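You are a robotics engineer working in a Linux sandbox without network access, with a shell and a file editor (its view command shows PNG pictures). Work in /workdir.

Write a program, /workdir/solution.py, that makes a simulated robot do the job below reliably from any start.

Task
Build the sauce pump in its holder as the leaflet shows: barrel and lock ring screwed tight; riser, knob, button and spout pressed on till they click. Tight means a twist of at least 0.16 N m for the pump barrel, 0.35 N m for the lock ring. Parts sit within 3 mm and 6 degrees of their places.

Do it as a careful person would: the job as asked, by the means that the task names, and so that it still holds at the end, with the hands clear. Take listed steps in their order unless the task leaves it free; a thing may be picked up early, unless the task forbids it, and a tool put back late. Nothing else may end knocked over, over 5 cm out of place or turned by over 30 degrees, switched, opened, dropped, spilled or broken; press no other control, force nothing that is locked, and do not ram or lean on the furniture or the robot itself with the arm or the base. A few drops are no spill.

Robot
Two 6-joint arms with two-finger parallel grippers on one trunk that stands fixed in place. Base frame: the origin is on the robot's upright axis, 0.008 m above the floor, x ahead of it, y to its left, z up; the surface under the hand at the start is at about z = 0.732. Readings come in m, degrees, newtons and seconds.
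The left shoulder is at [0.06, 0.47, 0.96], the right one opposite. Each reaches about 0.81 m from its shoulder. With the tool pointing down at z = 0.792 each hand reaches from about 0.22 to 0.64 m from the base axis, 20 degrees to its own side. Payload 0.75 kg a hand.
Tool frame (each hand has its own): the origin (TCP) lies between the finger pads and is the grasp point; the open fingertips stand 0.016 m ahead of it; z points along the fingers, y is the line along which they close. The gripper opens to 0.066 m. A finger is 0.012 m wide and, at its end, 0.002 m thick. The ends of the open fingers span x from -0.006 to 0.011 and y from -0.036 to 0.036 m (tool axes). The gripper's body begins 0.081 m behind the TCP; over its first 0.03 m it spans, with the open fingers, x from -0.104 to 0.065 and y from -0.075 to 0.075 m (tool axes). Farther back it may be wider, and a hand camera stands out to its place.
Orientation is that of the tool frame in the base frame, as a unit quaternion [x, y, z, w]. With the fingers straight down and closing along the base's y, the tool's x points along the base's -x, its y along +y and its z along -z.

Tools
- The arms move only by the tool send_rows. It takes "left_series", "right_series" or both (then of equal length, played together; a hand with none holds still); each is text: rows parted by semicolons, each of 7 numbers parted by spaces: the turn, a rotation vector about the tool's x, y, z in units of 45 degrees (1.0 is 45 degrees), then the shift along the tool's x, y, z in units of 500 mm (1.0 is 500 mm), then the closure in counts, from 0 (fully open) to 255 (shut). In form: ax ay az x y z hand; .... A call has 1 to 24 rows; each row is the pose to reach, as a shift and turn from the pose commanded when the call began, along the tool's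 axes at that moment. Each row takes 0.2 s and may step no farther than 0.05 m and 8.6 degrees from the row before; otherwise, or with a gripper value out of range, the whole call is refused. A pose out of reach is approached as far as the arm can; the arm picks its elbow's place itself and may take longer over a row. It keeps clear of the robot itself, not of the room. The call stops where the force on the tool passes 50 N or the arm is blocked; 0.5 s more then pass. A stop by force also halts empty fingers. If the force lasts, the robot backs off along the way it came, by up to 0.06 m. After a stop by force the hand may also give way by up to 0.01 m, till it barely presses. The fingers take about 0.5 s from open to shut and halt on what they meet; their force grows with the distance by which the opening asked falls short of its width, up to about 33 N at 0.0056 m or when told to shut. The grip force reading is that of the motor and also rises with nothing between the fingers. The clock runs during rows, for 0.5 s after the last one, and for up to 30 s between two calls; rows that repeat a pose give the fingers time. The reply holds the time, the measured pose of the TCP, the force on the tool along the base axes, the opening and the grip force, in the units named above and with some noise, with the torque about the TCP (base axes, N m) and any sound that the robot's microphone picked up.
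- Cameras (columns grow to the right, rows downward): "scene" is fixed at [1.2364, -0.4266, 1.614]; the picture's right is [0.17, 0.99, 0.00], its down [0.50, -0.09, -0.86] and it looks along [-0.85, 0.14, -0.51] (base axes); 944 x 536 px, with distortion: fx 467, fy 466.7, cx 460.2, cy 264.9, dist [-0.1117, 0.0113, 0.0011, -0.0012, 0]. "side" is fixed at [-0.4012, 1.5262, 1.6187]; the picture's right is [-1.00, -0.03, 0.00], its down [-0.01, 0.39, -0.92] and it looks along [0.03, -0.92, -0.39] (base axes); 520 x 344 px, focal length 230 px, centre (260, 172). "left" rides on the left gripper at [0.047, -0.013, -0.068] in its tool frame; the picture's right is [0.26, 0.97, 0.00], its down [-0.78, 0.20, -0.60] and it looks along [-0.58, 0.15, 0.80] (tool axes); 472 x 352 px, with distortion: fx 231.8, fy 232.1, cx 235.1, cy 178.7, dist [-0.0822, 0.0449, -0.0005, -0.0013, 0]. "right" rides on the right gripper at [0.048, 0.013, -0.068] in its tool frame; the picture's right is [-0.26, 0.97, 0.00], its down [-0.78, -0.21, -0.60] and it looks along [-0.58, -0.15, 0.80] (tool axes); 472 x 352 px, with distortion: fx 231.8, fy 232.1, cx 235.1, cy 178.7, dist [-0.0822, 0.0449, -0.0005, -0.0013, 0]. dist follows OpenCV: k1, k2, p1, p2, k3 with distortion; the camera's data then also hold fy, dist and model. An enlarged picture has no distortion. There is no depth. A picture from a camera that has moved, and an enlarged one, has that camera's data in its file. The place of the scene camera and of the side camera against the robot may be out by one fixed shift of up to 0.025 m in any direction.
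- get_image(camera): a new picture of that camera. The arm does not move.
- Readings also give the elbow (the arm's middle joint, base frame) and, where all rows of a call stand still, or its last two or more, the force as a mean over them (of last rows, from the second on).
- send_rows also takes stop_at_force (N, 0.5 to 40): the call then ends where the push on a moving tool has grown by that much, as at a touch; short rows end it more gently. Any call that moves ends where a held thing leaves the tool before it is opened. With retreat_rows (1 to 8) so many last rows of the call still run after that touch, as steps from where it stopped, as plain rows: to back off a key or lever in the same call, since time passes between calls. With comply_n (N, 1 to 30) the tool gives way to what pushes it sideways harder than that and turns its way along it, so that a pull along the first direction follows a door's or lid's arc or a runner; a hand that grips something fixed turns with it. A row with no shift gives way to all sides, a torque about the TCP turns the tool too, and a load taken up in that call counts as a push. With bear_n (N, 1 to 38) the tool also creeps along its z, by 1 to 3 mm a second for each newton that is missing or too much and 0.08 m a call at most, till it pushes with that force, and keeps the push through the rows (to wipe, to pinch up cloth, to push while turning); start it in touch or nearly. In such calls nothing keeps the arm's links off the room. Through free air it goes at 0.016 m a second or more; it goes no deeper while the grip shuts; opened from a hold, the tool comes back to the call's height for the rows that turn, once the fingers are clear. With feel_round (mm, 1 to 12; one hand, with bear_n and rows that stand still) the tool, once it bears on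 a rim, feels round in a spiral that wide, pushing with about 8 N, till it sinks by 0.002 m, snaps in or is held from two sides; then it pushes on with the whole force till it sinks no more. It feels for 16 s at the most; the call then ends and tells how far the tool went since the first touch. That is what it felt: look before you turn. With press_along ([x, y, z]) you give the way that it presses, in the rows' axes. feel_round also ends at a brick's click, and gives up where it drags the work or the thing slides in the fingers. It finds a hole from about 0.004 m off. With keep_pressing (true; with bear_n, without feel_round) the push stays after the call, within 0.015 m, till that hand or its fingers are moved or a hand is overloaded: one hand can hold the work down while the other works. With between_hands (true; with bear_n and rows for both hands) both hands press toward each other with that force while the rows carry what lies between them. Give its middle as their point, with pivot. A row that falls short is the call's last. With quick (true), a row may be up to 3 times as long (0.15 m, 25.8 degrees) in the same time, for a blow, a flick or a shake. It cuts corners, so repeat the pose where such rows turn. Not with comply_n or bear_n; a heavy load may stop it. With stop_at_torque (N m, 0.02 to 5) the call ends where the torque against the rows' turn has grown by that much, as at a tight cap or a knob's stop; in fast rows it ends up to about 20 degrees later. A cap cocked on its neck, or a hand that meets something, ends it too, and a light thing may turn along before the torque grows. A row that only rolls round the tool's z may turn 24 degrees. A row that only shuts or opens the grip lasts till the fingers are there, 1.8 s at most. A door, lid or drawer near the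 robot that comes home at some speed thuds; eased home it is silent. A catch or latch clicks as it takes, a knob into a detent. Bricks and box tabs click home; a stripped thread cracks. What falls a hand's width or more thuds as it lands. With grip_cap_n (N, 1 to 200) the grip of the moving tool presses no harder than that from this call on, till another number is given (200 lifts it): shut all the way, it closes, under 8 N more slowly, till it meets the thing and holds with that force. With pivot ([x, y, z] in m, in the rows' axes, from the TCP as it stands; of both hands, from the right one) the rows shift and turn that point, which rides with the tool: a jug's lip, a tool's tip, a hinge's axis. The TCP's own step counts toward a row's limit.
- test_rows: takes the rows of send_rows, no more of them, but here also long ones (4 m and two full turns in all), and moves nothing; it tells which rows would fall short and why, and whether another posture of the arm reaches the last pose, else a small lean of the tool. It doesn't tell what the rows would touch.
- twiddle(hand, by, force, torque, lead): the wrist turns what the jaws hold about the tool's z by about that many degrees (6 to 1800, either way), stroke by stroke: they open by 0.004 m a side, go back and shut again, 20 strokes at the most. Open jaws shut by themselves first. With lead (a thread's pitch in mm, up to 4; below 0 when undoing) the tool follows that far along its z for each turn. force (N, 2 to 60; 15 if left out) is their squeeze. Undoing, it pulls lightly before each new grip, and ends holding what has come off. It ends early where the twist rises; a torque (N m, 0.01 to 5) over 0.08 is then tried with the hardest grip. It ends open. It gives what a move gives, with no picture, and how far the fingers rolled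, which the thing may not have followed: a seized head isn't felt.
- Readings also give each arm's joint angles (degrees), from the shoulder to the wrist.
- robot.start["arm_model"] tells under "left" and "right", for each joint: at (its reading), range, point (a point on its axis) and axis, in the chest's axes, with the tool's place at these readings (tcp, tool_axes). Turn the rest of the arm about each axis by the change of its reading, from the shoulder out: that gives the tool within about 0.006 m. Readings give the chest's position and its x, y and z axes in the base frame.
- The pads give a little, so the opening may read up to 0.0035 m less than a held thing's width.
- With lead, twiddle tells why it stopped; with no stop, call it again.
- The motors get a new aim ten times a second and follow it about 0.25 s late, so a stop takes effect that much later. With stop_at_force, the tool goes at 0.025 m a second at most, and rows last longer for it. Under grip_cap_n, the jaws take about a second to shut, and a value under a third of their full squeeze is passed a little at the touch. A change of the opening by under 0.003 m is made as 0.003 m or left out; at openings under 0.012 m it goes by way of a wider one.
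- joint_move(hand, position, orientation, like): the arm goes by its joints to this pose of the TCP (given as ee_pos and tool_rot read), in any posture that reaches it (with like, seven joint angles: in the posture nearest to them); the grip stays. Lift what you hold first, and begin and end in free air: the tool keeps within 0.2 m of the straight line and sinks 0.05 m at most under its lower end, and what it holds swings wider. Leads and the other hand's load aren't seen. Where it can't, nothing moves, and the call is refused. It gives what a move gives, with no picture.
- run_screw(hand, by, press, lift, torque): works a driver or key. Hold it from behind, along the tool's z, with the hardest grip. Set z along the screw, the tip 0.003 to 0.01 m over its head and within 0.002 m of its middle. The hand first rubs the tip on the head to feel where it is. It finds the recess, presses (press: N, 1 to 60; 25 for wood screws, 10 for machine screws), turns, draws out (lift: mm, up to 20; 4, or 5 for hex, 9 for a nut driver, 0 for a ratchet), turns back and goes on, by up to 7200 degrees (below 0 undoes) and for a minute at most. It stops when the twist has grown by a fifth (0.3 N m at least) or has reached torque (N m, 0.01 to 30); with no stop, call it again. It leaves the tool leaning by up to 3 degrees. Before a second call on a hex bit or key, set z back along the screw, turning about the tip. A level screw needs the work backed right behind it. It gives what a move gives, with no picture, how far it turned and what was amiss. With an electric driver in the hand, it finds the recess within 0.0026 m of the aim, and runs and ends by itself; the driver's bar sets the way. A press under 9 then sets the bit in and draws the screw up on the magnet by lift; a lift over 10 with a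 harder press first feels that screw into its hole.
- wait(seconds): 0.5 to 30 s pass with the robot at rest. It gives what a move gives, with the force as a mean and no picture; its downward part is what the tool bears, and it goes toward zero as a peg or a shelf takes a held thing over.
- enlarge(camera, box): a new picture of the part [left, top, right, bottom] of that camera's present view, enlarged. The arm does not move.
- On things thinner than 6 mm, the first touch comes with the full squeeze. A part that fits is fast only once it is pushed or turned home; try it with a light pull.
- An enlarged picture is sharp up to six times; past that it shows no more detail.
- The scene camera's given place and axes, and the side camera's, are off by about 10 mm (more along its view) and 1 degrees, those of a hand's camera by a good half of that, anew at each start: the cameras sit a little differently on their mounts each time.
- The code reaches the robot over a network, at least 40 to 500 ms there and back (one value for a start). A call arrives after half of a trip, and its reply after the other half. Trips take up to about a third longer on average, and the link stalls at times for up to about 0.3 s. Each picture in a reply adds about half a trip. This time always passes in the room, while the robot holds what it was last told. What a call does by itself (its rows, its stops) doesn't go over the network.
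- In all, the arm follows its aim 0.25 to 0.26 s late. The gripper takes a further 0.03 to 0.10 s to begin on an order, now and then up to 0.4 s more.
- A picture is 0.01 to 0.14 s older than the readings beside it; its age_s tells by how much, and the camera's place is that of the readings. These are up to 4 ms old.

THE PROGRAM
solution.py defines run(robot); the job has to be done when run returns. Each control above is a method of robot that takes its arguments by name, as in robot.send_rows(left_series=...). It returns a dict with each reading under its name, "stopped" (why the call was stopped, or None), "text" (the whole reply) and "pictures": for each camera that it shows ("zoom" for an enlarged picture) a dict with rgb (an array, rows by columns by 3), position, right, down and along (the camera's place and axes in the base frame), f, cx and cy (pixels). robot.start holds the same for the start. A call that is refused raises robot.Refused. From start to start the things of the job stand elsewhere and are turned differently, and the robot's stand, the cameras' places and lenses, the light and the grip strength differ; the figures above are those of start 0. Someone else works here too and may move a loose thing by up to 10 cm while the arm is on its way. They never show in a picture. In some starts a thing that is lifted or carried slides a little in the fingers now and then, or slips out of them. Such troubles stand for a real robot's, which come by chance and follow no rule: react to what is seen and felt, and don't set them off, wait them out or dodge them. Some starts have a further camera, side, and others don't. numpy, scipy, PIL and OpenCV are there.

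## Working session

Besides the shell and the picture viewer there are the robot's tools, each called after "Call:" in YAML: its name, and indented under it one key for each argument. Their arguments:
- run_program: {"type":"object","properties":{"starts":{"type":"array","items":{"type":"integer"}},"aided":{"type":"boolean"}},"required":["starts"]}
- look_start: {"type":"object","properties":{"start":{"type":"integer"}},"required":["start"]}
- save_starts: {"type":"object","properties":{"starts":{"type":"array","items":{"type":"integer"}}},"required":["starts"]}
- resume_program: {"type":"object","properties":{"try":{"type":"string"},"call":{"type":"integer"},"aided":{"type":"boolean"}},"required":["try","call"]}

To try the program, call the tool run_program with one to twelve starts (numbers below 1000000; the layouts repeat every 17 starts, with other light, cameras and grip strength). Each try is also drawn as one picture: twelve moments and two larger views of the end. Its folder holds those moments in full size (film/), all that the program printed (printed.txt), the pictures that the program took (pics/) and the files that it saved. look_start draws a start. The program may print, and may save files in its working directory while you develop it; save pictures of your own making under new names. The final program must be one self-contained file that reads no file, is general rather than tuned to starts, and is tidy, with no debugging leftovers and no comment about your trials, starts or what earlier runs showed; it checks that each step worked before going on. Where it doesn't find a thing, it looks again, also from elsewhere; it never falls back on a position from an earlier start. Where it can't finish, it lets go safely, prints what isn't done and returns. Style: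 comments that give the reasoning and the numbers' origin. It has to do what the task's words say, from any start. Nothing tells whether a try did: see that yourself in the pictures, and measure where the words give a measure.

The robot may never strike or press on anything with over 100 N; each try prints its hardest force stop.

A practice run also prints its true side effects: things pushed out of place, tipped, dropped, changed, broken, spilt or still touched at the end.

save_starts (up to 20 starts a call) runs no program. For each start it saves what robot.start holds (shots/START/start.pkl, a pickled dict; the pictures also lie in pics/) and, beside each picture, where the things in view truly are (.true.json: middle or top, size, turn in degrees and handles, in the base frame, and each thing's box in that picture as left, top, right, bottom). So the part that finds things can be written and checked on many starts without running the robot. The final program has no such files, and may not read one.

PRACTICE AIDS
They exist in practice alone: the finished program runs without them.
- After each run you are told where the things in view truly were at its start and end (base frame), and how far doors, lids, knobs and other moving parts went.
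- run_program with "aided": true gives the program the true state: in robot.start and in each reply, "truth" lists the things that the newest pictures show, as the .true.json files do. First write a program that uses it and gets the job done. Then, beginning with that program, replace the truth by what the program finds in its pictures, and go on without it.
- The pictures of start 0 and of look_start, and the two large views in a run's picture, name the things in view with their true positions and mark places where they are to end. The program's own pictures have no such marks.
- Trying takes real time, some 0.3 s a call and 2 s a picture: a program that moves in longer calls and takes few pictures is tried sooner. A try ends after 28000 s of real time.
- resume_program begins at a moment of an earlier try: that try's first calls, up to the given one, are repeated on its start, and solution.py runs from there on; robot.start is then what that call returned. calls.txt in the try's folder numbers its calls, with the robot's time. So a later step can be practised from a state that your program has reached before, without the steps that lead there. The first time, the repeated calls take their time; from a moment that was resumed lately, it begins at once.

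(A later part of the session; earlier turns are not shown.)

```bash
cd /workdir && cat src/a_geometry.py src/b_arm.py
```

```text
from functools import cache, cached_property
from heapq import heappop, heappush
from itertools import count

import cv2
import numpy as np
from scipy.spatial import ConvexHull, cKDTree
from scipy.spatial.distance import cdist
from scipy.spatial.transform import Rotation

# Lengths are in metres and poses are 4 x 4 matrices in the base frame, unless a name says otherwise.
MM = 0.001
UP = np.array([0.0, 0.0, 1.0])


class Trouble(Exception):
    """A step did not work out."""


# ---------------------------------------------------------------- geometry

def rot(vector):
    return cv2.Rodrigues(np.asarray(vector, float))[0]


def rotvec(matrix):
    return Rotation.from_matrix(matrix).as_rotvec()


def rot_x(degrees):
    return rot([np.radians(degrees), 0, 0])


def rot_y(degrees):
    return rot([0, np.radians(degrees), 0])


def rot_z(degrees):
    return rot([0, 0, np.radians(degrees)])


def pose(rotation=np.eye(3), position=(0, 0, 0)):
    result = np.eye(4)
    result[:3, :3], result[:3, 3] = rotation, position
    return result


def inverse(frame):
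    return pose(frame[:3, :3].T, -frame[:3, :3].T @ frame[:3, 3])


def apply(frame, points):
    return np.asarray(points) @ frame[:3, :3].T + frame[:3, 3]


def shifted(frame, shift):
    return pose(frame[:3, :3], frame[:3, 3] + shift)


def turned(frame, rotation, about):
    return pose(rotation @ frame[:3, :3], about + rotation @ (frame[:3, 3] - about))


def unit(vectors):
    return vectors / np.maximum(np.linalg.norm(vectors, axis=-1, keepdims=True), 1e-12)


def length(vector):
    return float(np.linalg.norm(vector))


def angle_between(a, b):
    return float(np.degrees(np.arctan2(length(np.cross(a, b)), np.dot(a, b))))


def bearing(vector):
    return float(np.degrees(np.arctan2(vector[1], vector[0])))


def wrap(degrees):
    return (degrees + 180) % 360 - 180


def between(start, end, share):
    turn = rotvec(start[:3, :3].T @ end[:3, :3])
    return pose(start[:3, :3] @ rot(turn * share), start[:3, 3] + share * (end[:3, 3] - start[:3, 3]))


def distance(a, b):
    """Metres and degrees between two poses."""
    return length(a[:3, 3] - b[:3, 3]), np.degrees(length(rotvec(a[:3, :3].T @ b[:3, :3])))


def tool_pose(position, heading, lean, roll=0):
    """Fingers pointing down, then leant so that their tips point toward the heading."""
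    return pose(rot_z(heading) @ rot_y(-lean) @ np.diag([-1.0, 1.0, -1.0]) @ rot_z(roll), position)


# ---------------------------------------------------------------- arms

# Link lengths and joint ranges as in robot.start["arm_model"], whose third joint is a dummy.
JOINTS = [0, 1, 3, 4, 5, 6]
UPPER_ARM = np.array([0.06, 0.0, 0.30])
FOREARM, HAND = 0.30, 0.1997
# The ranges are narrowed to stay clear of the stretched elbow and the straight wrist.
LOWEST = np.radians([-120, -70, 24, -110, 14, -171])
HIGHEST = np.radians([120, 68, 165, 110, 122, 171])
FULL_GAP = 0.066
STIFFNESS = np.array([150, 290, 370, 80, 135, 18])  # N m a radian, measured against the fixed holder
EASE = (0.5, 0.33, 0.22, 0.16, 0.12, 0.09, 0.06, 0.03, 0)


class Arm:
    """One arm. Poses and joints given to it are true ones: its calibration turns them into the motors' terms."""

    def __init__(self, robot, name):
        self.robot, self.name = robot, name
        self.side = 1 if name == "left" else -1
        self.shoulder = np.array([0.06, 0.47 * self.side, 0.96])
        self.offset = np.zeros(6)
        self.closure = 0
        self.read(robot.start)
        self.aim, self.doubt, self.stickiness = self.motors.copy(), np.full(6, 8.0), np.ones(6)
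        self.given_mount = inverse(self.forward(self.motors)) @ given_place(robot.start["pictures"][name])
        self.mount = self.given_mount
        self.lens = robot.start["pictures"][name]

    def chain(self, q):
        """The tool's pose, and a point on each joint's axis and its direction. The left arm mirrors the right."""
        s = -self.side
        r = rot([0, 0, s * q[0]])
        axes = [s * UP, r[:, 1], r[:, 1]]
        r = r @ rot([0, q[1], 0])
        elbow = self.shoulder + r @ UPPER_ARM
        r = r @ rot([0, q[2] - np.pi / 2, 0])
        wrist = elbow + FOREARM * r[:, 0]
        axes.append(s * r[:, 0])
        r = r @ rot([s * q[3], 0, 0])
        axes.append(r[:, 1])
        r = r @ rot([0, q[4], 0])
        axes.append(s * r[:, 0])
        r = r @ rot([s * q[5], 0, 0])
        tool = pose(np.column_stack([-r[:, 2], r[:, 1], r[:, 0]]), wrist + HAND * r[:, 0])
        return tool, np.array([self.shoulder, self.shoulder, elbow, wrist, wrist, wrist]), np.array(axes)

    def forward(self, q):
        return self.chain(q)[0]

    def solve(self, tools):
        """Joints (elbow up, wrist bent down) for one pose or a stack of them, and whether they are in range."""
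        tools = np.asarray(tools)
        reach = tools[..., :3, 3] - HAND * tools[..., :3, 2] - self.shoulder
        heading = np.arctan2(reach[..., 1], reach[..., 0])
        out, span = np.hypot(reach[..., 0], reach[..., 1]), np.linalg.norm(reach, axis=-1)
        upper, crank = length(UPPER_ARM), np.arctan2(UPPER_ARM[0], UPPER_ARM[2])
        bend = np.arccos(np.clip((span ** 2 - upper ** 2 - FOREARM ** 2) / (2 * upper * FOREARM), -1, 1))
        rise = np.arctan2(FOREARM * np.sin(bend), upper + FOREARM * np.cos(bend))
        q1, q2 = np.arctan2(out, reach[..., 2]) - rise - crank, bend + crank
        pitch = q1 + q2 - np.pi / 2
        along = np.stack([np.cos(heading) * np.cos(pitch), np.sin(heading) * np.cos(pitch), -np.sin(pitch)], -1)
        across = np.stack([-np.sin(heading), np.cos(heading), 0 * heading], -1)
        normal = np.cross(along, across)
        x, y, z = (tools[..., :3, k] for k in range(3))
        q3 = np.arctan2((z * across).sum(-1), -(z * normal).sum(-1))
        q4 = np.arccos(np.clip((z * along).sum(-1), -1, 1))
        q5 = np.arctan2((y * along).sum(-1), -(x * along).sum(-1))
        s = -self.side
        q = np.stack([s * heading, q1, q2, s * q3, q4, s * q5], -1)
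        return q, np.all((q > LOWEST) & (q < HIGHEST), axis=-1)

    def reaches(self, tools):
        return bool(np.all(self.solve(tools)[1]))

    @property
    def q(self):
        return self.motors + self.offset

    @property
    def tool(self):
        return self.forward(self.q)

    def read(self, reply):
        """Take in a reply. The joints read to 0.1 degrees only, so the TCP's place (0.1 mm) sharpens them."""
        self.reply = reply
        coarse = np.radians(np.array(reply[self.name + "_joint angles"])[JOINTS])
        tool, points, axes = self.chain(coarse)
        lever = np.cross(axes, tool[:3, 3] - points).T
        miss = np.array(reply[self.name + "_ee_pos"]) - tool[:3, 3]
        self.motors = coarse + lever.T @ np.linalg.solve(lever @ lever.T + 0.02 * np.eye(3), miss)
        self.gap = reply[self.name + "_finger_gap"]
        self.force = np.array(reply[self.name + "_ft_force"])

    def friction(self, q):
        """How far each joint sags beyond its aim, and how far friction makes it drag behind.

        Measured on both arms. The shoulder's figures grow with the wrist's distance, that is with its load.
        """
        reach = UPPER_ARM[0] * np.cos(q[1]) + UPPER_ARM[2] * np.sin(q[1]) + FOREARM * np.sin(q[1] + q[2])
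        return (np.radians([0, 2.4 * reach + 0.13, 0.4, 0, 0, 0]),
                np.radians([0.16, 1.2 * reach + 0.52, 0.35, 0.17, 0.2, 0.2]) * self.stickiness)

    def send(self, aims, **options):
        """Play aims as rows, split so that no row steps too far. Returns why the call stopped, or None."""
        rows, last = [], self.aim
        for aim in aims:
            shift, turn = distance(self.forward(last), self.forward(aim))
            pieces = int(max(shift / 0.046, turn / 8.0)) + 1
            rows += [last + (aim - last) * (k + 1) / pieces for k in range(pieces)]
            last = aim
        for first in range(0, len(rows), 24):
            origin, text = inverse(self.forward(self.aim)), []
            for aim in rows[first:first + 24]:
                step = origin @ self.forward(aim)
                numbers = np.r_[np.degrees(rotvec(step[:3, :3])) / 45, step[:3, 3] / 0.5]
                text.append(" ".join(f"{n:.5f}" for n in numbers) + f" {self.closure}")
            self.aim = aim
            self.read(self.robot.send_rows(**{self.name + "_series": ";".join(text)}, **options))
            if self.reply["stopped"]:
                self.aim = self.motors.copy()
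                return self.reply["stopped"]
        return None

    def lead(self, path):
        """Aims that take the joints through postures against their friction, and how far each last turns one way."""
        aims, last, run = [], self.motors, np.zeros(6)
        for q in np.asarray(path) - self.offset:
            sag, drag = self.friction(q)
            step = np.where(np.abs(q - last) > np.radians(0.03), q - last, 0)
            last, run = last + step, np.where(step * run < 0, 0, run) + step
            aims.append(q - sag + drag * np.clip(run / np.radians(0.15), -1, 1))
        return aims, run

    def follow(self, path, ease=False):
        """Go through postures in free air. Returns why the call stopped, or None."""
        aims, run = self.lead(path)
        step = path[-1] - (path[-2] if len(path) > 1 else self.q)
        # Ending in tiny steps halves the scatter. After a fast end the wrist needs a little longer to arrive.
        tail = EASE if ease else [0] * int(min(1 + np.degrees(np.abs(step).max()) / 2, 3))
        stopped = self.send(aims[:-1] + [aims[-1] - share * step for share in tail])
        if not stopped:
            self.learn(np.sign(run) * (np.abs(run) > np.radians(0.6)))
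        return stopped

    def bear(self, tools, point, force, twist=0.0, **options):
        """Go through poses in touch with the work, pushing a point of the tool down and twisting it clockwise.

        Each joint is wound up by its own share of the load. Aiming lower instead would also push the work sideways.
        """
        path = self.solve(tools)[0]
        aims = self.lead(path)[0]
        for aim, q in zip(aims, path):
            tool, joints, axes = self.chain(q)
            torques = -force * np.cross(axes, apply(tool, point) - joints)[:, 2] - twist * axes[:, 2]
            if force:
                sag, drag = self.friction(q)
                aim[1] = q[1] - self.offset[1] - sag[1] + drag[1]
            aim += torques / STIFFNESS
        return self.send(aims, **options)

    def learn(self, ways):
        """Correct the aim and the friction: a joint that was just moved one way trails by exactly its drag."""
        sag, drag = self.friction(self.motors)
        lead = self.motors - sag - self.aim
        miss = np.where(ways, lead + ways * drag, lead - np.clip(lead, -drag, drag))
        gain = self.doubt / (self.doubt + 1)
        self.aim = self.aim + gain * miss
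        self.stickiness = np.clip(self.stickiness * (1 - 0.15 * (1 - gain) * ways * miss / drag), 0.5, 1.6)
        self.doubt = np.where(ways, self.doubt * (1 - gain) + 0.25, self.doubt)

    def line(self, start, goal, step=0.03):
        shift, turn = distance(start, goal)
        count = int(max(shift / step, turn / 7)) + 1
        return self.solve([between(start, goal, (k + 1) / count) for k in range(count)])[0]

    def arc(self, start, goal, step=0.04):
        """Postures from start to goal with all joints turning evenly, which never leaves their ranges."""
        coarse = [self.forward(start + (goal - start) * k / 8) for k in range(9)]
        shift, turn = np.max([distance(a, b) for a, b in zip(coarse, coarse[1:])], axis=0) * 8
        count = int(max(shift / step, turn / 7.5)) + 1
        return np.array([start + (goal - start) * (k + 1) / count for k in range(count)])

    def move(self, goal, step=0.03):
        return self.follow(self.line(self.tool, goal, step))

    def settle(self, goal, way, tolerance, point=(0, 0, 0), tries=5):
        """Come to a pose along a way, and come again while a point of the tool misses by more than tolerance.

        Each move lands about a millimetre off by chance, and a small correction would not overcome the friction.
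        """
        path = self.line(self.tool, goal, 5 * MM)
        for _ in range(tries):
            if self.follow(path, True):
                raise Trouble("the hand met something")
            miss = apply(self.tool, point) - apply(goal, point)
            log("  settle", miss / MM)
            if length(miss - 0.5 * (miss @ way) * way) < tolerance:
                break
            path, tolerance = self.solve([shifted(goal, -back * MM * way) for back in (12, 12, 7, 3, 0)])[0], 1.15 * tolerance

    def want_gap(self, gap):
        self.closure = int(round(255 * (1 - np.clip(gap / FULL_GAP, 0, 1))))

    def set_gap(self, gap, **options):
        self.want_gap(gap)
        self.send([self.aim], **options)

    def picture(self):
        return View(self.robot.get_image(camera=self.name)["pictures"][self.name], self)

    def close_up(self, points, margin=1.15):
        """An enlarged picture that just holds these points, or a plain one if they are spread widely."""
        plain = View(self.lens, self, self.motors)
        pixels, size = plain.project(points), np.array(plain.rgb.shape[1::-1])
        low, high = np.clip(pixels.min(0), 0, size), np.clip(pixels.max(0), 0, size)
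        half = size / 2 * max(margin * np.max((high - low) / size), 1 / 6)
        if half[0] > 0.42 * size[0]:
            return self.picture()
        middle = np.clip((low + high) / 2, half, size - half)
        box = [int(round(n)) for n in np.r_[middle - half, middle + half]]
        return View(self.robot.enlarge(camera=self.name, box=box)["pictures"]["zoom"], self)
```

```bash
cd /workdir && cat src/c_view.py src/d_calibrate.py src/e_shapes.py src/f_parts.py src/g_gripper.py
```

```text
# ---------------------------------------------------------------- pictures

def given_place(picture):
    """The camera's pose as the robot reckons it (x right, y down, z along)."""
    u, _, v = np.linalg.svd(np.column_stack([picture["right"], picture["down"], picture["along"]]))
    return pose(u @ v, picture["position"])


class View:
    """A picture of a hand camera, with its true place."""

    def __init__(self, picture, arm, motors=None):
        self.arm, self.gap, self.rgb = arm, arm.gap, picture["rgb"]
        self.focal = np.array([picture["f"], picture.get("fy", picture["f"])])
        self.centre = np.array([picture["cx"], picture["cy"]])
        self.dist = np.array(picture.get("dist", np.zeros(5)), float)
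        self.motors = arm.solve(given_place(picture) @ inverse(arm.given_mount))[0] if motors is None else motors
        self.locate()

    def locate(self):
        self.tool = self.arm.forward(self.motors + self.arm.offset)
        self.place = self.tool @ self.arm.mount
        self.eye = self.place[:3, 3]
        self.hiders = fingers_at(self.tool, self.gap)

    def clear(self):
        """A mask of the pixels that are well clear of the hand's own fingers."""
        height, width = self.rgb.shape[:2]
        pixels = np.stack(np.meshgrid(np.arange(2, width, 4), np.arange(2, height, 4)), -1)
        points = self.eye + 0.2 * unit(self.rays(pixels)) @ self.place[:3, :3].T
        hidden = np.any([shape.hides(apply(inverse(place), points), apply(inverse(place), self.eye))
                         for shape, place in self.hiders], axis=0)
        mask = cv2.erode((~hidden).reshape(pixels.shape[:2]).astype(np.uint8), np.ones((5, 5)))
        return cv2.resize(mask, (width, height), interpolation=cv2.INTER_NEAREST)

    @cached_property
    def edges(self):
        return edge_field(self.rgb)

    def project(self, points):
        """Pixels of points; those behind the camera or far off its axis come out beyond the picture."""
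        local = (points - self.eye) @ self.place[:3, :3]
        depth = np.maximum(local[..., 2], 1e-3)
        x, y = local[..., 0] / depth, local[..., 1] / depth
        if self.dist.any():
            k1, k2, p1, p2, k3 = self.dist
            r2 = np.minimum(x * x + y * y, 2.2)
            scale = 1 + r2 * (k1 + r2 * (k2 + r2 * k3))
            x, y = (x * scale + 2 * p1 * x * y + p2 * (r2 + 2 * x * x),
                    y * scale + 2 * p2 * x * y + p1 * (r2 + 2 * y * y))
        return np.stack([x, y], -1) * self.focal + self.centre

    def rays(self, pixels):
        """Directions in the camera's own axes."""
        matrix = np.array([[self.focal[0], 0, self.centre[0]], [0, self.focal[1], self.centre[1]], [0, 0, 1]])
        flat = cv2.undistortPointsIter(np.asarray(pixels, float).reshape(-1, 1, 2), matrix, self.dist,
                                       None, None, (cv2.TERM_CRITERIA_COUNT, 12, 0)).reshape(-1, 2)
        return np.c_[flat, np.ones(len(flat))]

    def contains(self, pixels, margin=2):
        size = np.array(self.rgb.shape[1::-1])
        return np.all((pixels >= margin) & (pixels <= size - 1 - margin), axis=-1)


# ---------------------------------------------------------------- calibration
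# The readings are off mainly by a fixed error in each joint and in each camera's mount. The veins of the table
# top, seen from many postures, must fall on one plane: that gives these errors and the table's height.

# Joint postures (degrees, alike for both arms) that keep the hand 0.2 m above the table, show each spot within
# reach three times or more from above, and differ enough to tell the errors apart.
SURVEY = np.radians([
    (55, 12, 88, -17, 43, -159), (61, 29, 60, -29, 98, -89), (34, 49, 36, -20, 81, -140), (35, 45, 35, -12, 74, -159),
    (36, 46, 36, -32, 85, -164), (5, 21, 79, -15, 55, -159), (-6, 22, 69, -17, 67, -121), (10, 3, 96, -31, 96, -98),
    (-1, -22, 124, -33, 73, -114), (15, -31, 129, 2, 79, 1), (20, 22, 78, 10, 95, -10), (-28, -6, 114, 38, 63, 79),
    (1, 10, 94, -9, 41, 163), (-8, 20, 67, 6, 72, 135), (27, 19, 82, 33, 62, 81), (59, -4, 112, -10, 34, 163)])
PARKED = np.radians([-10, -35, 120, 0, 90, 0])


def vein_features(view, table):
    """SIFT features of the table top as seen from straight above: their places, descriptors and rays."""
    cell, half = 0.0012, 0.30
    foot = view.eye + 0.12 * unit(view.place[:3, 2] * [1, 1, 0])
    x, y = np.meshgrid(np.arange(max(foot[0] - half, 0.2), min(foot[0] + half, 0.8), cell),
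                       np.arange(foot[1] - half, foot[1] + half, cell), indexing="ij")
    grid = np.stack([x, y, np.full_like(x, table)], -1)
    pixels = view.project(grid).astype(np.float32)
    steep = (view.eye[2] - table) > 0.55 * np.linalg.norm(grid - view.eye, axis=-1)
    usable = cv2.remap(view.clear(), pixels, None, cv2.INTER_NEAREST) * steep
    grey = cv2.remap(view.rgb.sum(-1, dtype=np.float32), pixels, None, cv2.INTER_CUBIC,
                     borderMode=cv2.BORDER_REPLICATE)
    grey = np.log(grey.clip(30))
    grey = np.clip(128 + 400 * (grey - cv2.blur(grey, (41, 41))), 0, 255).astype(np.uint8)
    sift = cv2.SIFT_create(contrastThreshold=0.03)
    keys = sift.detect(grey, cv2.erode(usable.astype(np.uint8), np.ones((7, 7))))
    keys, descriptors = sift.compute(grey, sorted(keys, key=lambda key: -key.response)[:700])
    if len(keys) < 20:
        return None
    # SIFT finds features on a doubled picture and reports them a quarter pixel too far.
    cells = np.array([key.pt[::-1] for key in keys]) - 0.25
    places = np.c_[grid[0, 0, :2] + cells * cell, np.full(len(keys), table)]
    return places, descriptors, view.rays(view.project(places))


def vein_matches(views, table):
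    """For each feature seen twice: the numbers of the two views and the two rays."""
    features, matches = [vein_features(view, table) for view in views], []
    for i, a in enumerate(features):
        for j, b in enumerate(features[:i]):
            if a is None or b is None:
                continue
            # Errors of 6 degrees move a point by up to 4 cm in each view.
            cost = np.where(cdist(a[0], b[0]) < 0.08, 2 - 2 * unit(a[1]) @ unit(b[1]).T, 4)
            best, second = np.partition(cost, 1, axis=1)[:, :2].T
            rows = np.nonzero((best < 0.55 * second) & (second < 4))[0]
            if len(rows) < 10:
                continue
            columns = cost[rows].argmin(1)
            _, inliers = cv2.findHomography(a[0][rows, :2], b[0][columns, :2], cv2.RANSAC, 0.0015)
            if inliers is not None and inliers.sum() >= 10:
                keep = inliers.ravel() > 0
                matches += [(i, j, p, q) for p, q in zip(a[2][rows[keep]], b[2][columns[keep]])]
    return [np.array(column) for column in zip(*matches)]


def calibrate(arms, views, table):
    """Fit joint offsets and camera mounts. Returns the table's height and the median miss of the matches."""
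    first, second, rays_a, rays_b = vein_matches(views, table)
    # Spread of each unknown: joints 2 degrees, mount 6 mm and 0.6 degrees, table 15 mm.
    spread = np.r_[np.tile([0.035] * 6 + [0.006] * 3 + [0.01] * 3, len(arms)), 0.015]
    # All matches of a view share its encoder steps, so busy views must not outweigh the others.
    load = np.bincount(np.r_[first, second], minlength=len(views))
    weight = 1 / (0.0005 * np.sqrt(1 + (load[first] + load[second]) / 60))

    def misses(x):
        for arm, own in zip(arms, x[:-1].reshape(-1, 12)):
            arm.offset = own[:6]
            arm.mount = pose(rot(own[9:]) @ arm.given_mount[:3, :3], arm.given_mount[:3, 3] + own[6:9])
        for view in views:
            view.locate()
        places, height, spots = np.array([view.place for view in views]), table + x[-1], []
        for index, rays in ((first, rays_a), (second, rays_b)):
            eyes, ways = places[index, :3, 3], np.einsum("nij,nj->ni", places[index, :3, :3], rays)
            spots.append(eyes[:, :2] + ways[:, :2] * ((height - eyes[:, 2]) / ways[:, 2])[:, None])
        return (spots[0] - spots[1]) * 0.3 / (places[:, 2, 3].mean() - height)

    x = np.zeros(len(spread))
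    for tolerance in (0.03, 0.01, 0.004, 0.002, 0.001, 0.001, 0.001, 0.001):
        miss = misses(x)
        slopes = np.stack([misses(x + 1e-5 * step) - miss for step in np.eye(len(x))], -1) / 1e-5
        trust = (weight / np.sqrt(1 + (np.linalg.norm(miss, axis=1) / tolerance) ** 2))[:, None]
        a = np.vstack([(slopes * trust[..., None]).reshape(-1, len(x)), np.diag(1 / spread)])
        x = x - np.linalg.lstsq(a, np.r_[(miss * trust).ravel(), x / spread], rcond=None)[0]
    return table + x[-1], float(np.median(np.linalg.norm(misses(x), axis=1)))


# ---------------------------------------------------------------- shapes
# A shape tells how far a point lies from it (for collisions and hidden lines) and which lines a camera sees on it.
# Dimensions are given in millimetres.

def outline(*discs):
    """Points and outward normals round the convex hull of discs (x, y, radius)."""
    discs = np.array(discs, float) * MM
    angles = np.radians(np.arange(0, 360, 0.25))
    normals = np.c_[np.cos(angles), np.sin(angles)]
    outermost = discs[np.argmax(normals @ discs[:, :2].T + discs[:, 2], axis=1)]
    return outermost[:, :2] + outermost[:, 2:] * normals, normals


def rectangle(long, wide):
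    return [(x * long / 2, y * wide / 2, 0) for x in (-1, 1) for y in (-1, 1)]


class Swept:
    """A profile of (radius, height) corners swept round the z axis, or round a core given as a hull of discs.

    The profile runs outward, up and inward; one that begins and ends at radius 0 fills its core.
    """
    CELL = 0.2 * MM

    def __init__(self, profile, core=((0, 0, 0),), at=(0, 0, 0), rotation=np.eye(3)):
        self.corners = np.array(profile, float) * MM
        self.frame = pose(rotation, np.array(at) * MM)
        self.core, self.normals = outline(*core)
        self.round = len(core) == 1
        self.solid = self.corners[0, 0] == 0
        closed = self.corners.copy()
        if self.solid:
            closed = np.vstack([[-1, closed[0, 1]], closed, [-1, closed[-1, 1]]])
        self.low, self.high = self.corners.min(0) - 5 * MM, self.corners.max(0) + 5 * MM
        grid = np.stack(np.meshgrid(*[np.arange(a, b + self.CELL, self.CELL) for a, b in zip(self.low, self.high)],
                                    indexing="ij"), -1)
        nearest, crossings = np.inf, 0
        for a, b in zip(closed, np.roll(closed, -1, axis=0)):
            offset = grid - a
            share = np.clip(offset @ unit(b - a) / max(length(b - a), 1e-9), 0, 1)
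            nearest = np.minimum(nearest, np.linalg.norm(offset - share[..., None] * (b - a), axis=-1))
            left = offset[..., 1] * (b - a)[0] > offset[..., 0] * (b - a)[1]
            crossings += ((a[1] > grid[..., 1]) != (b[1] > grid[..., 1])) & (left == (b[1] > a[1]))
        self.field = np.where(crossings % 2, -nearest, nearest)
        self.points = apply(self.frame, np.vstack([self.ring(r, z, 2 * MM)[0] for r, z in self.corners]))

    def depth(self, points):
        local = (points - self.frame[:3, 3]) @ self.frame[:3, :3]
        if self.round:
            radius = np.hypot(local[..., 0], local[..., 1])
        else:
            normals = self.normals[::20]
            radius = (local[..., :2] @ normals.T - (self.core[::20] * normals).sum(1)).max(-1)
        r, z = np.clip(radius, self.low[0], self.high[0]), np.clip(local[..., 2], self.low[1], self.high[1])
        near = self.field[((r - self.low[0]) / self.CELL + 0.5).astype(int),
                          ((z - self.low[1]) / self.CELL + 0.5).astype(int)]
        return near + np.hypot(np.maximum(radius - r, 0 if self.solid else r - radius), local[..., 2] - z)

    def ring(self, radius, height, step):
        """Evenly spaced points, with tangents, on the line that one corner of the profile draws."""
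        path = self.core + max(radius, 0.01 * MM) * self.normals
        path = np.vstack([path, path[:1]])
        run = np.r_[0, np.cumsum(np.linalg.norm(np.diff(path, axis=0), axis=1))]
        count = int(run[-1] / step) + 1
        marks = (np.arange(count) + 0.5) * run[-1] / count
        turn = np.interp(marks, run, np.linspace(0, 2 * np.pi, len(run)))
        return (np.c_[np.interp(marks, run, path[:, 0]), np.interp(marks, run, path[:, 1]), np.full(count, height)],
                np.c_[-np.sin(turn), np.cos(turn), np.zeros(count)])

    def lines(self, eye, step):
        """Points and tangents of the corners' rings, and of the outlines where the faces turn away from the eye."""
        eye = (eye - self.frame[:3, 3]) @ self.frame[:3, :3]
        found = [self.ring(r, z, step) for r, z in self.corners if r > 0]
        out = ((eye[:2] - self.core) * self.normals).sum(1)
        for a, b in zip(self.corners, np.roll(self.corners, -1, axis=0)):
            if abs(b[1] - a[1]) < 0.5 * step or a[0] == b[0] == 0:
                continue
            facing = (b[1] - a[1]) * (out - a[0]) - (b[0] - a[0]) * (eye[2] - a[1]) > 0
            count = int(length(b - a) / step) + 1
            for k in np.nonzero(facing != np.roll(facing, 1))[0]:
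                start, end = (np.r_[self.core[k] + r * self.normals[k], z] for r, z in (a, b))
                found.append((start + np.outer((np.arange(count) + 0.5) / count, end - start),
                              np.tile(unit(end - start), (count, 1))))
        points, tangents = (np.vstack(column) for column in zip(*found))
        return apply(self.frame, points), tangents @ self.frame[:3, :3].T


class Wire:
    """All points within a radius of a path: a bent tube or, if the path is one point, a ball."""

    def __init__(self, path, radius):
        path, self.radius = np.array(path, float) * MM, radius * MM
        run = np.r_[0, np.cumsum(np.linalg.norm(np.diff(path, axis=0), axis=1))]
        marks = np.linspace(0, run[-1], int(run[-1] / (0.5 * MM)) + 1)
        self.path = np.stack([np.interp(marks, run, column) for column in path.T], -1)
        self.tree = cKDTree(self.path)
        ways = unit(np.array([way for way in np.ndindex(3, 3, 3) if way != (1, 1, 1)]) - 1.0)
        self.points = (self.path[::8, None] + self.radius * ways).reshape(-1, 3)

    def depth(self, points):
        return self.tree.query(points)[0] - self.radius

    def lines(self, eye, step):
        if len(self.path) == 1:
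            sight = unit(self.path - eye)
            first = unit(np.cross(sight, [0.6, 0.7, 0.1]))
            angles = np.arange(0, 2 * np.pi, step / self.radius)[:, None]
            middles, sides = self.path, np.cos(angles) * first + np.sin(angles) * np.cross(sight, first)
        else:
            # A thin tube gets more points than its length is worth, as it tells most about the turn of its part.
            every = slice(None, None, max(int(step / (1.2 * MM)), 1))
            middles, sight = np.tile(self.path[every], (2, 1)), np.tile(unit(self.path[every] - eye), (2, 1))
            ahead = np.gradient(self.path, axis=0)[every]
            sides = unit(np.cross(sight, np.vstack([ahead, -ahead])))
        sine = self.radius / np.linalg.norm(middles - eye, axis=1, keepdims=True)
        return middles + self.radius * (sides * np.sqrt(1 - sine ** 2) - sight * sine), np.cross(sight, sides)


class Hull:
    """A convex solid, of which no lines are used."""

    def __init__(self, corners):
        self.points = np.array(corners, float) * MM
        self.faces = np.unique(ConvexHull(self.points).equations.round(6), axis=0)

    def depth(self, points):
        return (points @ self.faces[:, :3].T + self.faces[:, 3]).max(-1)


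class Shape:
    """Solids, less cavities."""

    def __init__(self, *solids, cavities=()):
        self.solids, self.cavities = solids, cavities
        self.points = np.vstack([solid.points for solid in solids])
        self.middle = (self.points.min(0) + self.points.max(0)) / 2
        self.radius = np.linalg.norm(self.points - self.middle, axis=1).max()

    def depth(self, points):
        inner = np.min([solid.depth(points) for solid in self.solids], axis=0)
        return np.max([inner] + [-cavity.depth(points) for cavity in self.cavities], axis=0)

    @cached_property
    def skin(self):
        """Points spread over the surface, a few millimetres apart: random ones are slid onto it."""
        spacing, chance = max(3 * MM, self.radius / 18), np.random.default_rng(0)
        points = chance.uniform(self.points.min(0) - 3 * MM, self.points.max(0) + 3 * MM, (12000, 3))
        for _ in range(3):
            slope = np.stack([self.depth(points + step) - self.depth(points - step) for step in 0.5 * MM * np.eye(3)], -1)
            points -= unit(slope) * self.depth(points)[:, None]
        points = np.vstack([self.points, points])
        points = points[np.abs(self.depth(points)) < 0.3 * MM]
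        return points[np.unique(np.round(points / spacing), axis=0, return_index=True)[1]]

    def lines(self, eye, step):
        found = [piece.lines(eye, step) for piece in (*self.solids, *self.cavities)]
        points, tangents = (np.vstack(column) for column in zip(*found))
        keep = np.abs(self.depth(points)) < 0.25 * MM
        return points[keep], tangents[keep]

    def hides(self, points, eye):
        """Whether the shape stands between these points and the eye, found by stepping along each sight line."""
        ways = unit(eye - points)
        nearest = ((self.middle - points) * ways).sum(1)
        half = self.radius ** 2 - ((points + nearest[:, None] * ways - self.middle) ** 2).sum(1)
        half = np.sqrt(np.maximum(half, 0))
        gone = np.maximum(nearest - half, 0.8 * MM)
        end = np.minimum(nearest + half, np.linalg.norm(eye - points, axis=1))
        hidden, going = np.zeros(len(points), bool), np.nonzero(gone < end)[0]
        for count in range(40):
            if not len(going):
                break
            depth = self.depth(points[going] + gone[going, None] * ways[going])
            hidden[going] = depth < -0.2 * MM
            gone[going] += np.maximum(depth, (0.6 + 0.05 * count) * MM)
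            going = going[~hidden[going] & (gone[going] < end[going])]
        return hidden


# ---------------------------------------------------------------- the parts
# Measured in close-ups. Each part's frame is at its foot, z up as it sits in the pump. The pump's own frame is the
# holder's: on the table under the barrel, x toward the riser.

SPAN = 66  # from the barrel's axis to the riser's
EGG = ((0, 0, 10), (SPAN, 0, 0))


def bore(radius, top, *floors, x=0):
    """A round cavity, open above; floors are (radius, height) from the deepest up."""
    steps = [corner for (r, z), (_, above) in zip(floors, floors[1:]) for corner in ((r, z), (r, above))]
    return Swept([(0, floors[0][1]), *steps, floors[-1], (radius, top), (radius, top + 2), (0, top + 2)], at=(x, 0, 0))


class Kind:
    """A kind of thing. symmetry is "none", "round", "reversible" (round, with like ends) or "ball"."""

    def __init__(self, name, colour, symmetry, shape, usual=(0,), count=1):
        self.name, self.colour, self.symmetry, self.shape = name, colour, symmetry, shape
        self.usual, self.count = usual, count

    def apart(self, a, b):
        """How far the thing moves between two poses, leaving out turns that do not show."""
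        arm = self.shape.radius * (self.symmetry != "ball")
        marks = self.shape.middle + arm * np.array([[0, 0, 1], [0, 0, -1], [self.symmetry == "none", 0, 0]])
        return np.linalg.norm(apply(a, marks) - apply(b, marks), axis=1).max()

    def like(self, place, other=None):
        """The same pose, turned as near to another as its symmetry allows; by default so that its y lies level."""
        if self.symmetry == "none":
            return place
        axis = place[:3, 2]
        if other is None:
            axis = UP if self.symmetry == "ball" else -axis if self.symmetry == "reversible" and axis[2] < 0 else axis
            rotation = rot_z(bearing(axis)) @ rot_y(angle_between(axis, UP))
        elif self.symmetry == "ball":
            rotation = other[:3, :3]
        else:
            rotation = Rotation.align_vectors(axis, other[:3, 2])[0].as_matrix() @ other[:3, :3]
        return pose(rotation, apply(place, self.shape.middle) - rotation @ self.shape.middle)

    def usual_rests(self):
        return [rest for rest in self.rests if any(abs(angle_between(rest[:3, 2], UP) - tilt) < 6 for tilt in self.usual)]

    @cached_property
    def rests(self):
        """Its poses on a level top, middle over the origin: upright, and where else its centre of mass lies low."""
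        chance, points = np.random.default_rng(0), self.shape.points
        cloud = chance.uniform(points.min(0), points.max(0), (20000, 3))
        centre = cloud[self.shape.depth(cloud) < 0].mean(0)
        if self.symmetry == "none":
            ups = unit(np.vstack([np.unique(-ConvexHull(points).equations[:, :3].round(2), axis=0),
                                  chance.normal(size=(1500, 3))]))
        else:
            last = {"round": 180, "reversible": 90, "ball": 0}[self.symmetry]
            ups = np.array([[np.sin(a), 0, np.cos(a)] for a in np.radians(range(last + 1))])
        heights = ups @ centre - (ups @ points.T).min(1)
        steady = np.where(ups @ ups.T > np.cos(np.radians(14)), heights, 1).argmin(1) == np.arange(len(ups))
        rests = []
        for up in [UP, *ups[steady & (heights < 2.5 * heights.min()) & (ups[:, 2] < 0.95)]]:
            rotation = Rotation.align_vectors(UP, up)[0].as_matrix()
            rests.append(pose(rotation, -np.r_[(rotation @ self.shape.middle)[:2], (points @ up).min()]))
        return rests


HOLDER = Kind("holder", "black", "none", Shape(
    Swept([(0, 0), (0.01, 0), (0.01, 5), (0, 5)], rectangle(177, 118.5), at=(27.7, 0, 0)),
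    Swept([(18.8, 5), (29.3, 5), (29.3, 18), (18.8, 18)], EGG),
    *[Swept([(0, 5), (4, 5), (4, 7.5), (0, 7.5)], at=(x, y, 0)) for x in (-53.5, 109) for y in (-51, 51)]))
BOARD = Kind("drying board", "blue", "none", Shape(
    Swept([(0, 0), (0.01, 0), (0.01, 8), (0, 8)], rectangle(208, 88)),
    *[Swept([(0, 8), (7.7, 8), (7.7, 22), (0, 22)], at=(x, 0, 0)) for x in (-75, -15)],
    *[Swept([(5.2, 8), (8.6, 8), (8.6, 13), (5.2, 13)], at=(75, y, 0)) for y in (-22, 22)]))
LEAFLET = Kind("leaflet", "white", "none", Shape(
    Swept([(0, -4), (0.01, -4), (0.01, 0), (0, 0)], rectangle(297, 420), at=(69, 0, 134), rotation=rot_y(-62))))
DISH = Kind("dish", "white", "none", Shape(
    Swept([(0, 0), (4, 0), (8, 14), (5, 14), (2, 3), (0, 3)], rectangle(214, 84))), count=2)
BLOCK = Kind("valve block", "white", "none", Shape(
    Swept([(0, 0), (17.9, 0), (17.9, 34), (0, 34)], EGG),
    cavities=[bore(22.8, 34, (8.7, 12), (22.8, 18.3)), bore(12.8, 34, (8.5, 4), (12.8, 17.3), x=SPAN)]))
BALL = Kind("valve ball", "steel", "ball", Shape(Wire([(0, 0, 8)], 8)), count=2)
BARREL = Kind("pump barrel", "steel", "round", Shape(Swept(
    [(17.8, 0), (21.5, 0), (21.5, 9.1), (21.5, 76), (26.7, 76), (26.7, 85.5), (21.3, 85.5), (21.3, 101), (17.8, 101)]
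)), usual=(90,))
RISER = Kind("riser pipe", "steel", "round", Shape(Swept(
    [(8.7, 0), (11.9, 0), (11.9, 79.2), (15.8, 79.2), (15.8, 85), (11.9, 85), (11.9, 92), (8.9, 92), (8.9, 108),
     (7.7, 109), (5.9, 109), (5.9, 82), (8.7, 82)])), usual=(90,))
SPRING = Kind("return spring", "steel", "reversible", Shape(Swept([(14.2, 0), (17, 0), (17, 43), (14.2, 43)])))
PISTON = Kind("piston", "white", "round", Shape(Swept(
    [(0, 0), (13, 0), (13, 2.5), (17.4, 2.5), (17.4, 7.5), (17.4, 10.4), (17.4, 16), (4.5, 16), (4.5, 95), (3.2, 95),
     (3.2, 105), (2.2, 106), (0, 106)])))
GUIDE = Kind("rod guide", "yellow", "round", Shape(Swept(
    [(5.1, 0), (17, 0), (17, 10.3), (20.9, 10.3), (20.9, 13.8), (11, 13.8), (11, 23.6), (10.6, 24), (5.9, 24),
     (5.1, 23.2)])))
LID = Kind("pump lid", "steel", "none", Shape(
    Swept([(0, 0), (74.8, 0), (74.8, 14), (71.9, 14), (71.9, 2), (0, 2)], at=(22, 0, 0)),
    cavities=[bore(22.8, 2, (22.8, -2)), bore(13, 2, (13, -2), x=SPAN)]))
LOCK_RING = Kind("lock ring", "black", "round", Shape(Swept(
    [(22, 0), (28.2, 0), (28.2, 18.8), (27.2, 19), (27.2, 22), (13, 22), (12.2, 21.2), (12.2, 18), (22, 18)])))
RING = Kind("portion ring", "green", "reversible", Shape(Swept(
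    [(5, 0.8), (5.9, 0), (12, 0.3), (12, 8.7), (5.9, 9), (5, 8.2)])), count=2)
KNOB = Kind("pump knob", "black", "round", Shape(Swept(
    [(0, 10), (3.5, 10), (3.5, 0), (10.8, 0), (10.8, 11.2), (21, 15), (21, 17.7), (21, 22.6), (20.5, 23), (14.2, 23),
     (13.4, 22.2), (13.4, 18), (0, 18)])))
BUTTON = Kind("colour button", "red", "round", Shape(Swept(
    [(0, 0), (12.3, 0), (12.9, 0.8), (12.9, 12.4), (10.4, 15), (0, 15)])))
SPOUT = Kind("spout", "steel", "none", Shape(
    Swept([(0, 17), (9.3, 17), (9.3, 0), (13.5, 0), (13.5, 18.8), (13.5, 29.2), (9.2, 33.6), (0, 33.6)]),
    Wire([(13, 0, 25.8), (42, 0, 26.2), (46.2, 0, 24.8), (48.7, 0, 20.8)], 4.5),
    Swept([(0, 0), (4.5, 0), (4.5, 7), (0, 7)], at=(51.9, 0, 14), rotation=rot_y(-25))), usual=(90, 180))
PARTS = (BLOCK, BALL, BARREL, RISER, SPRING, PISTON, GUIDE, LID, LOCK_RING, RING, KNOB, BUTTON, SPOUT)
CARRIERS = (HOLDER, BOARD, LID, RING)  # other things may lie on these


# ---------------------------------------------------------------- the gripper
# Measured in pictures that one hand took of the other. Sections are (z, x from, x to, y from, y to) in tool axes.

def lofted(*sections):
    return Hull([(x, y, z) for z, *spans in sections for x in spans[:2] for y in spans[2:]])


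FINGER_SECTIONS = ((16, -2.3, 8.3, 0, 2), (-35, -24, 21, 3.5, 22), (-50, -30, 29, 5, 25), (-75, -28, 20, 5, 25))
FINGERS = {side: Shape(lofted(*[(z, x0, x1, side * y0, side * y1) for z, x0, x1, y0, y1 in FINGER_SECTIONS]))
           for side in (1, -1)}
HAND_BODY = Shape(lofted((-75, -42, 28, -75, 75), (-110, -42, 28, -75, 75)),
                  lofted((-70, 28, 66, -25, 25), (-96, 28, 66, -25, 25)),
                  lofted((-93, -108, -100, -23, 23), (-115, -120, -42, -23, 23), (-141, -85, -42, -23, 23)),
                  lofted((-110, -45, 30, -35, 35), (-230, -40, 40, -35, 35)))


def fingers_at(tool, gap):
    return [(shape, tool @ pose(position=[0, side * gap / 2, 0])) for side, shape in FINGERS.items()]
```

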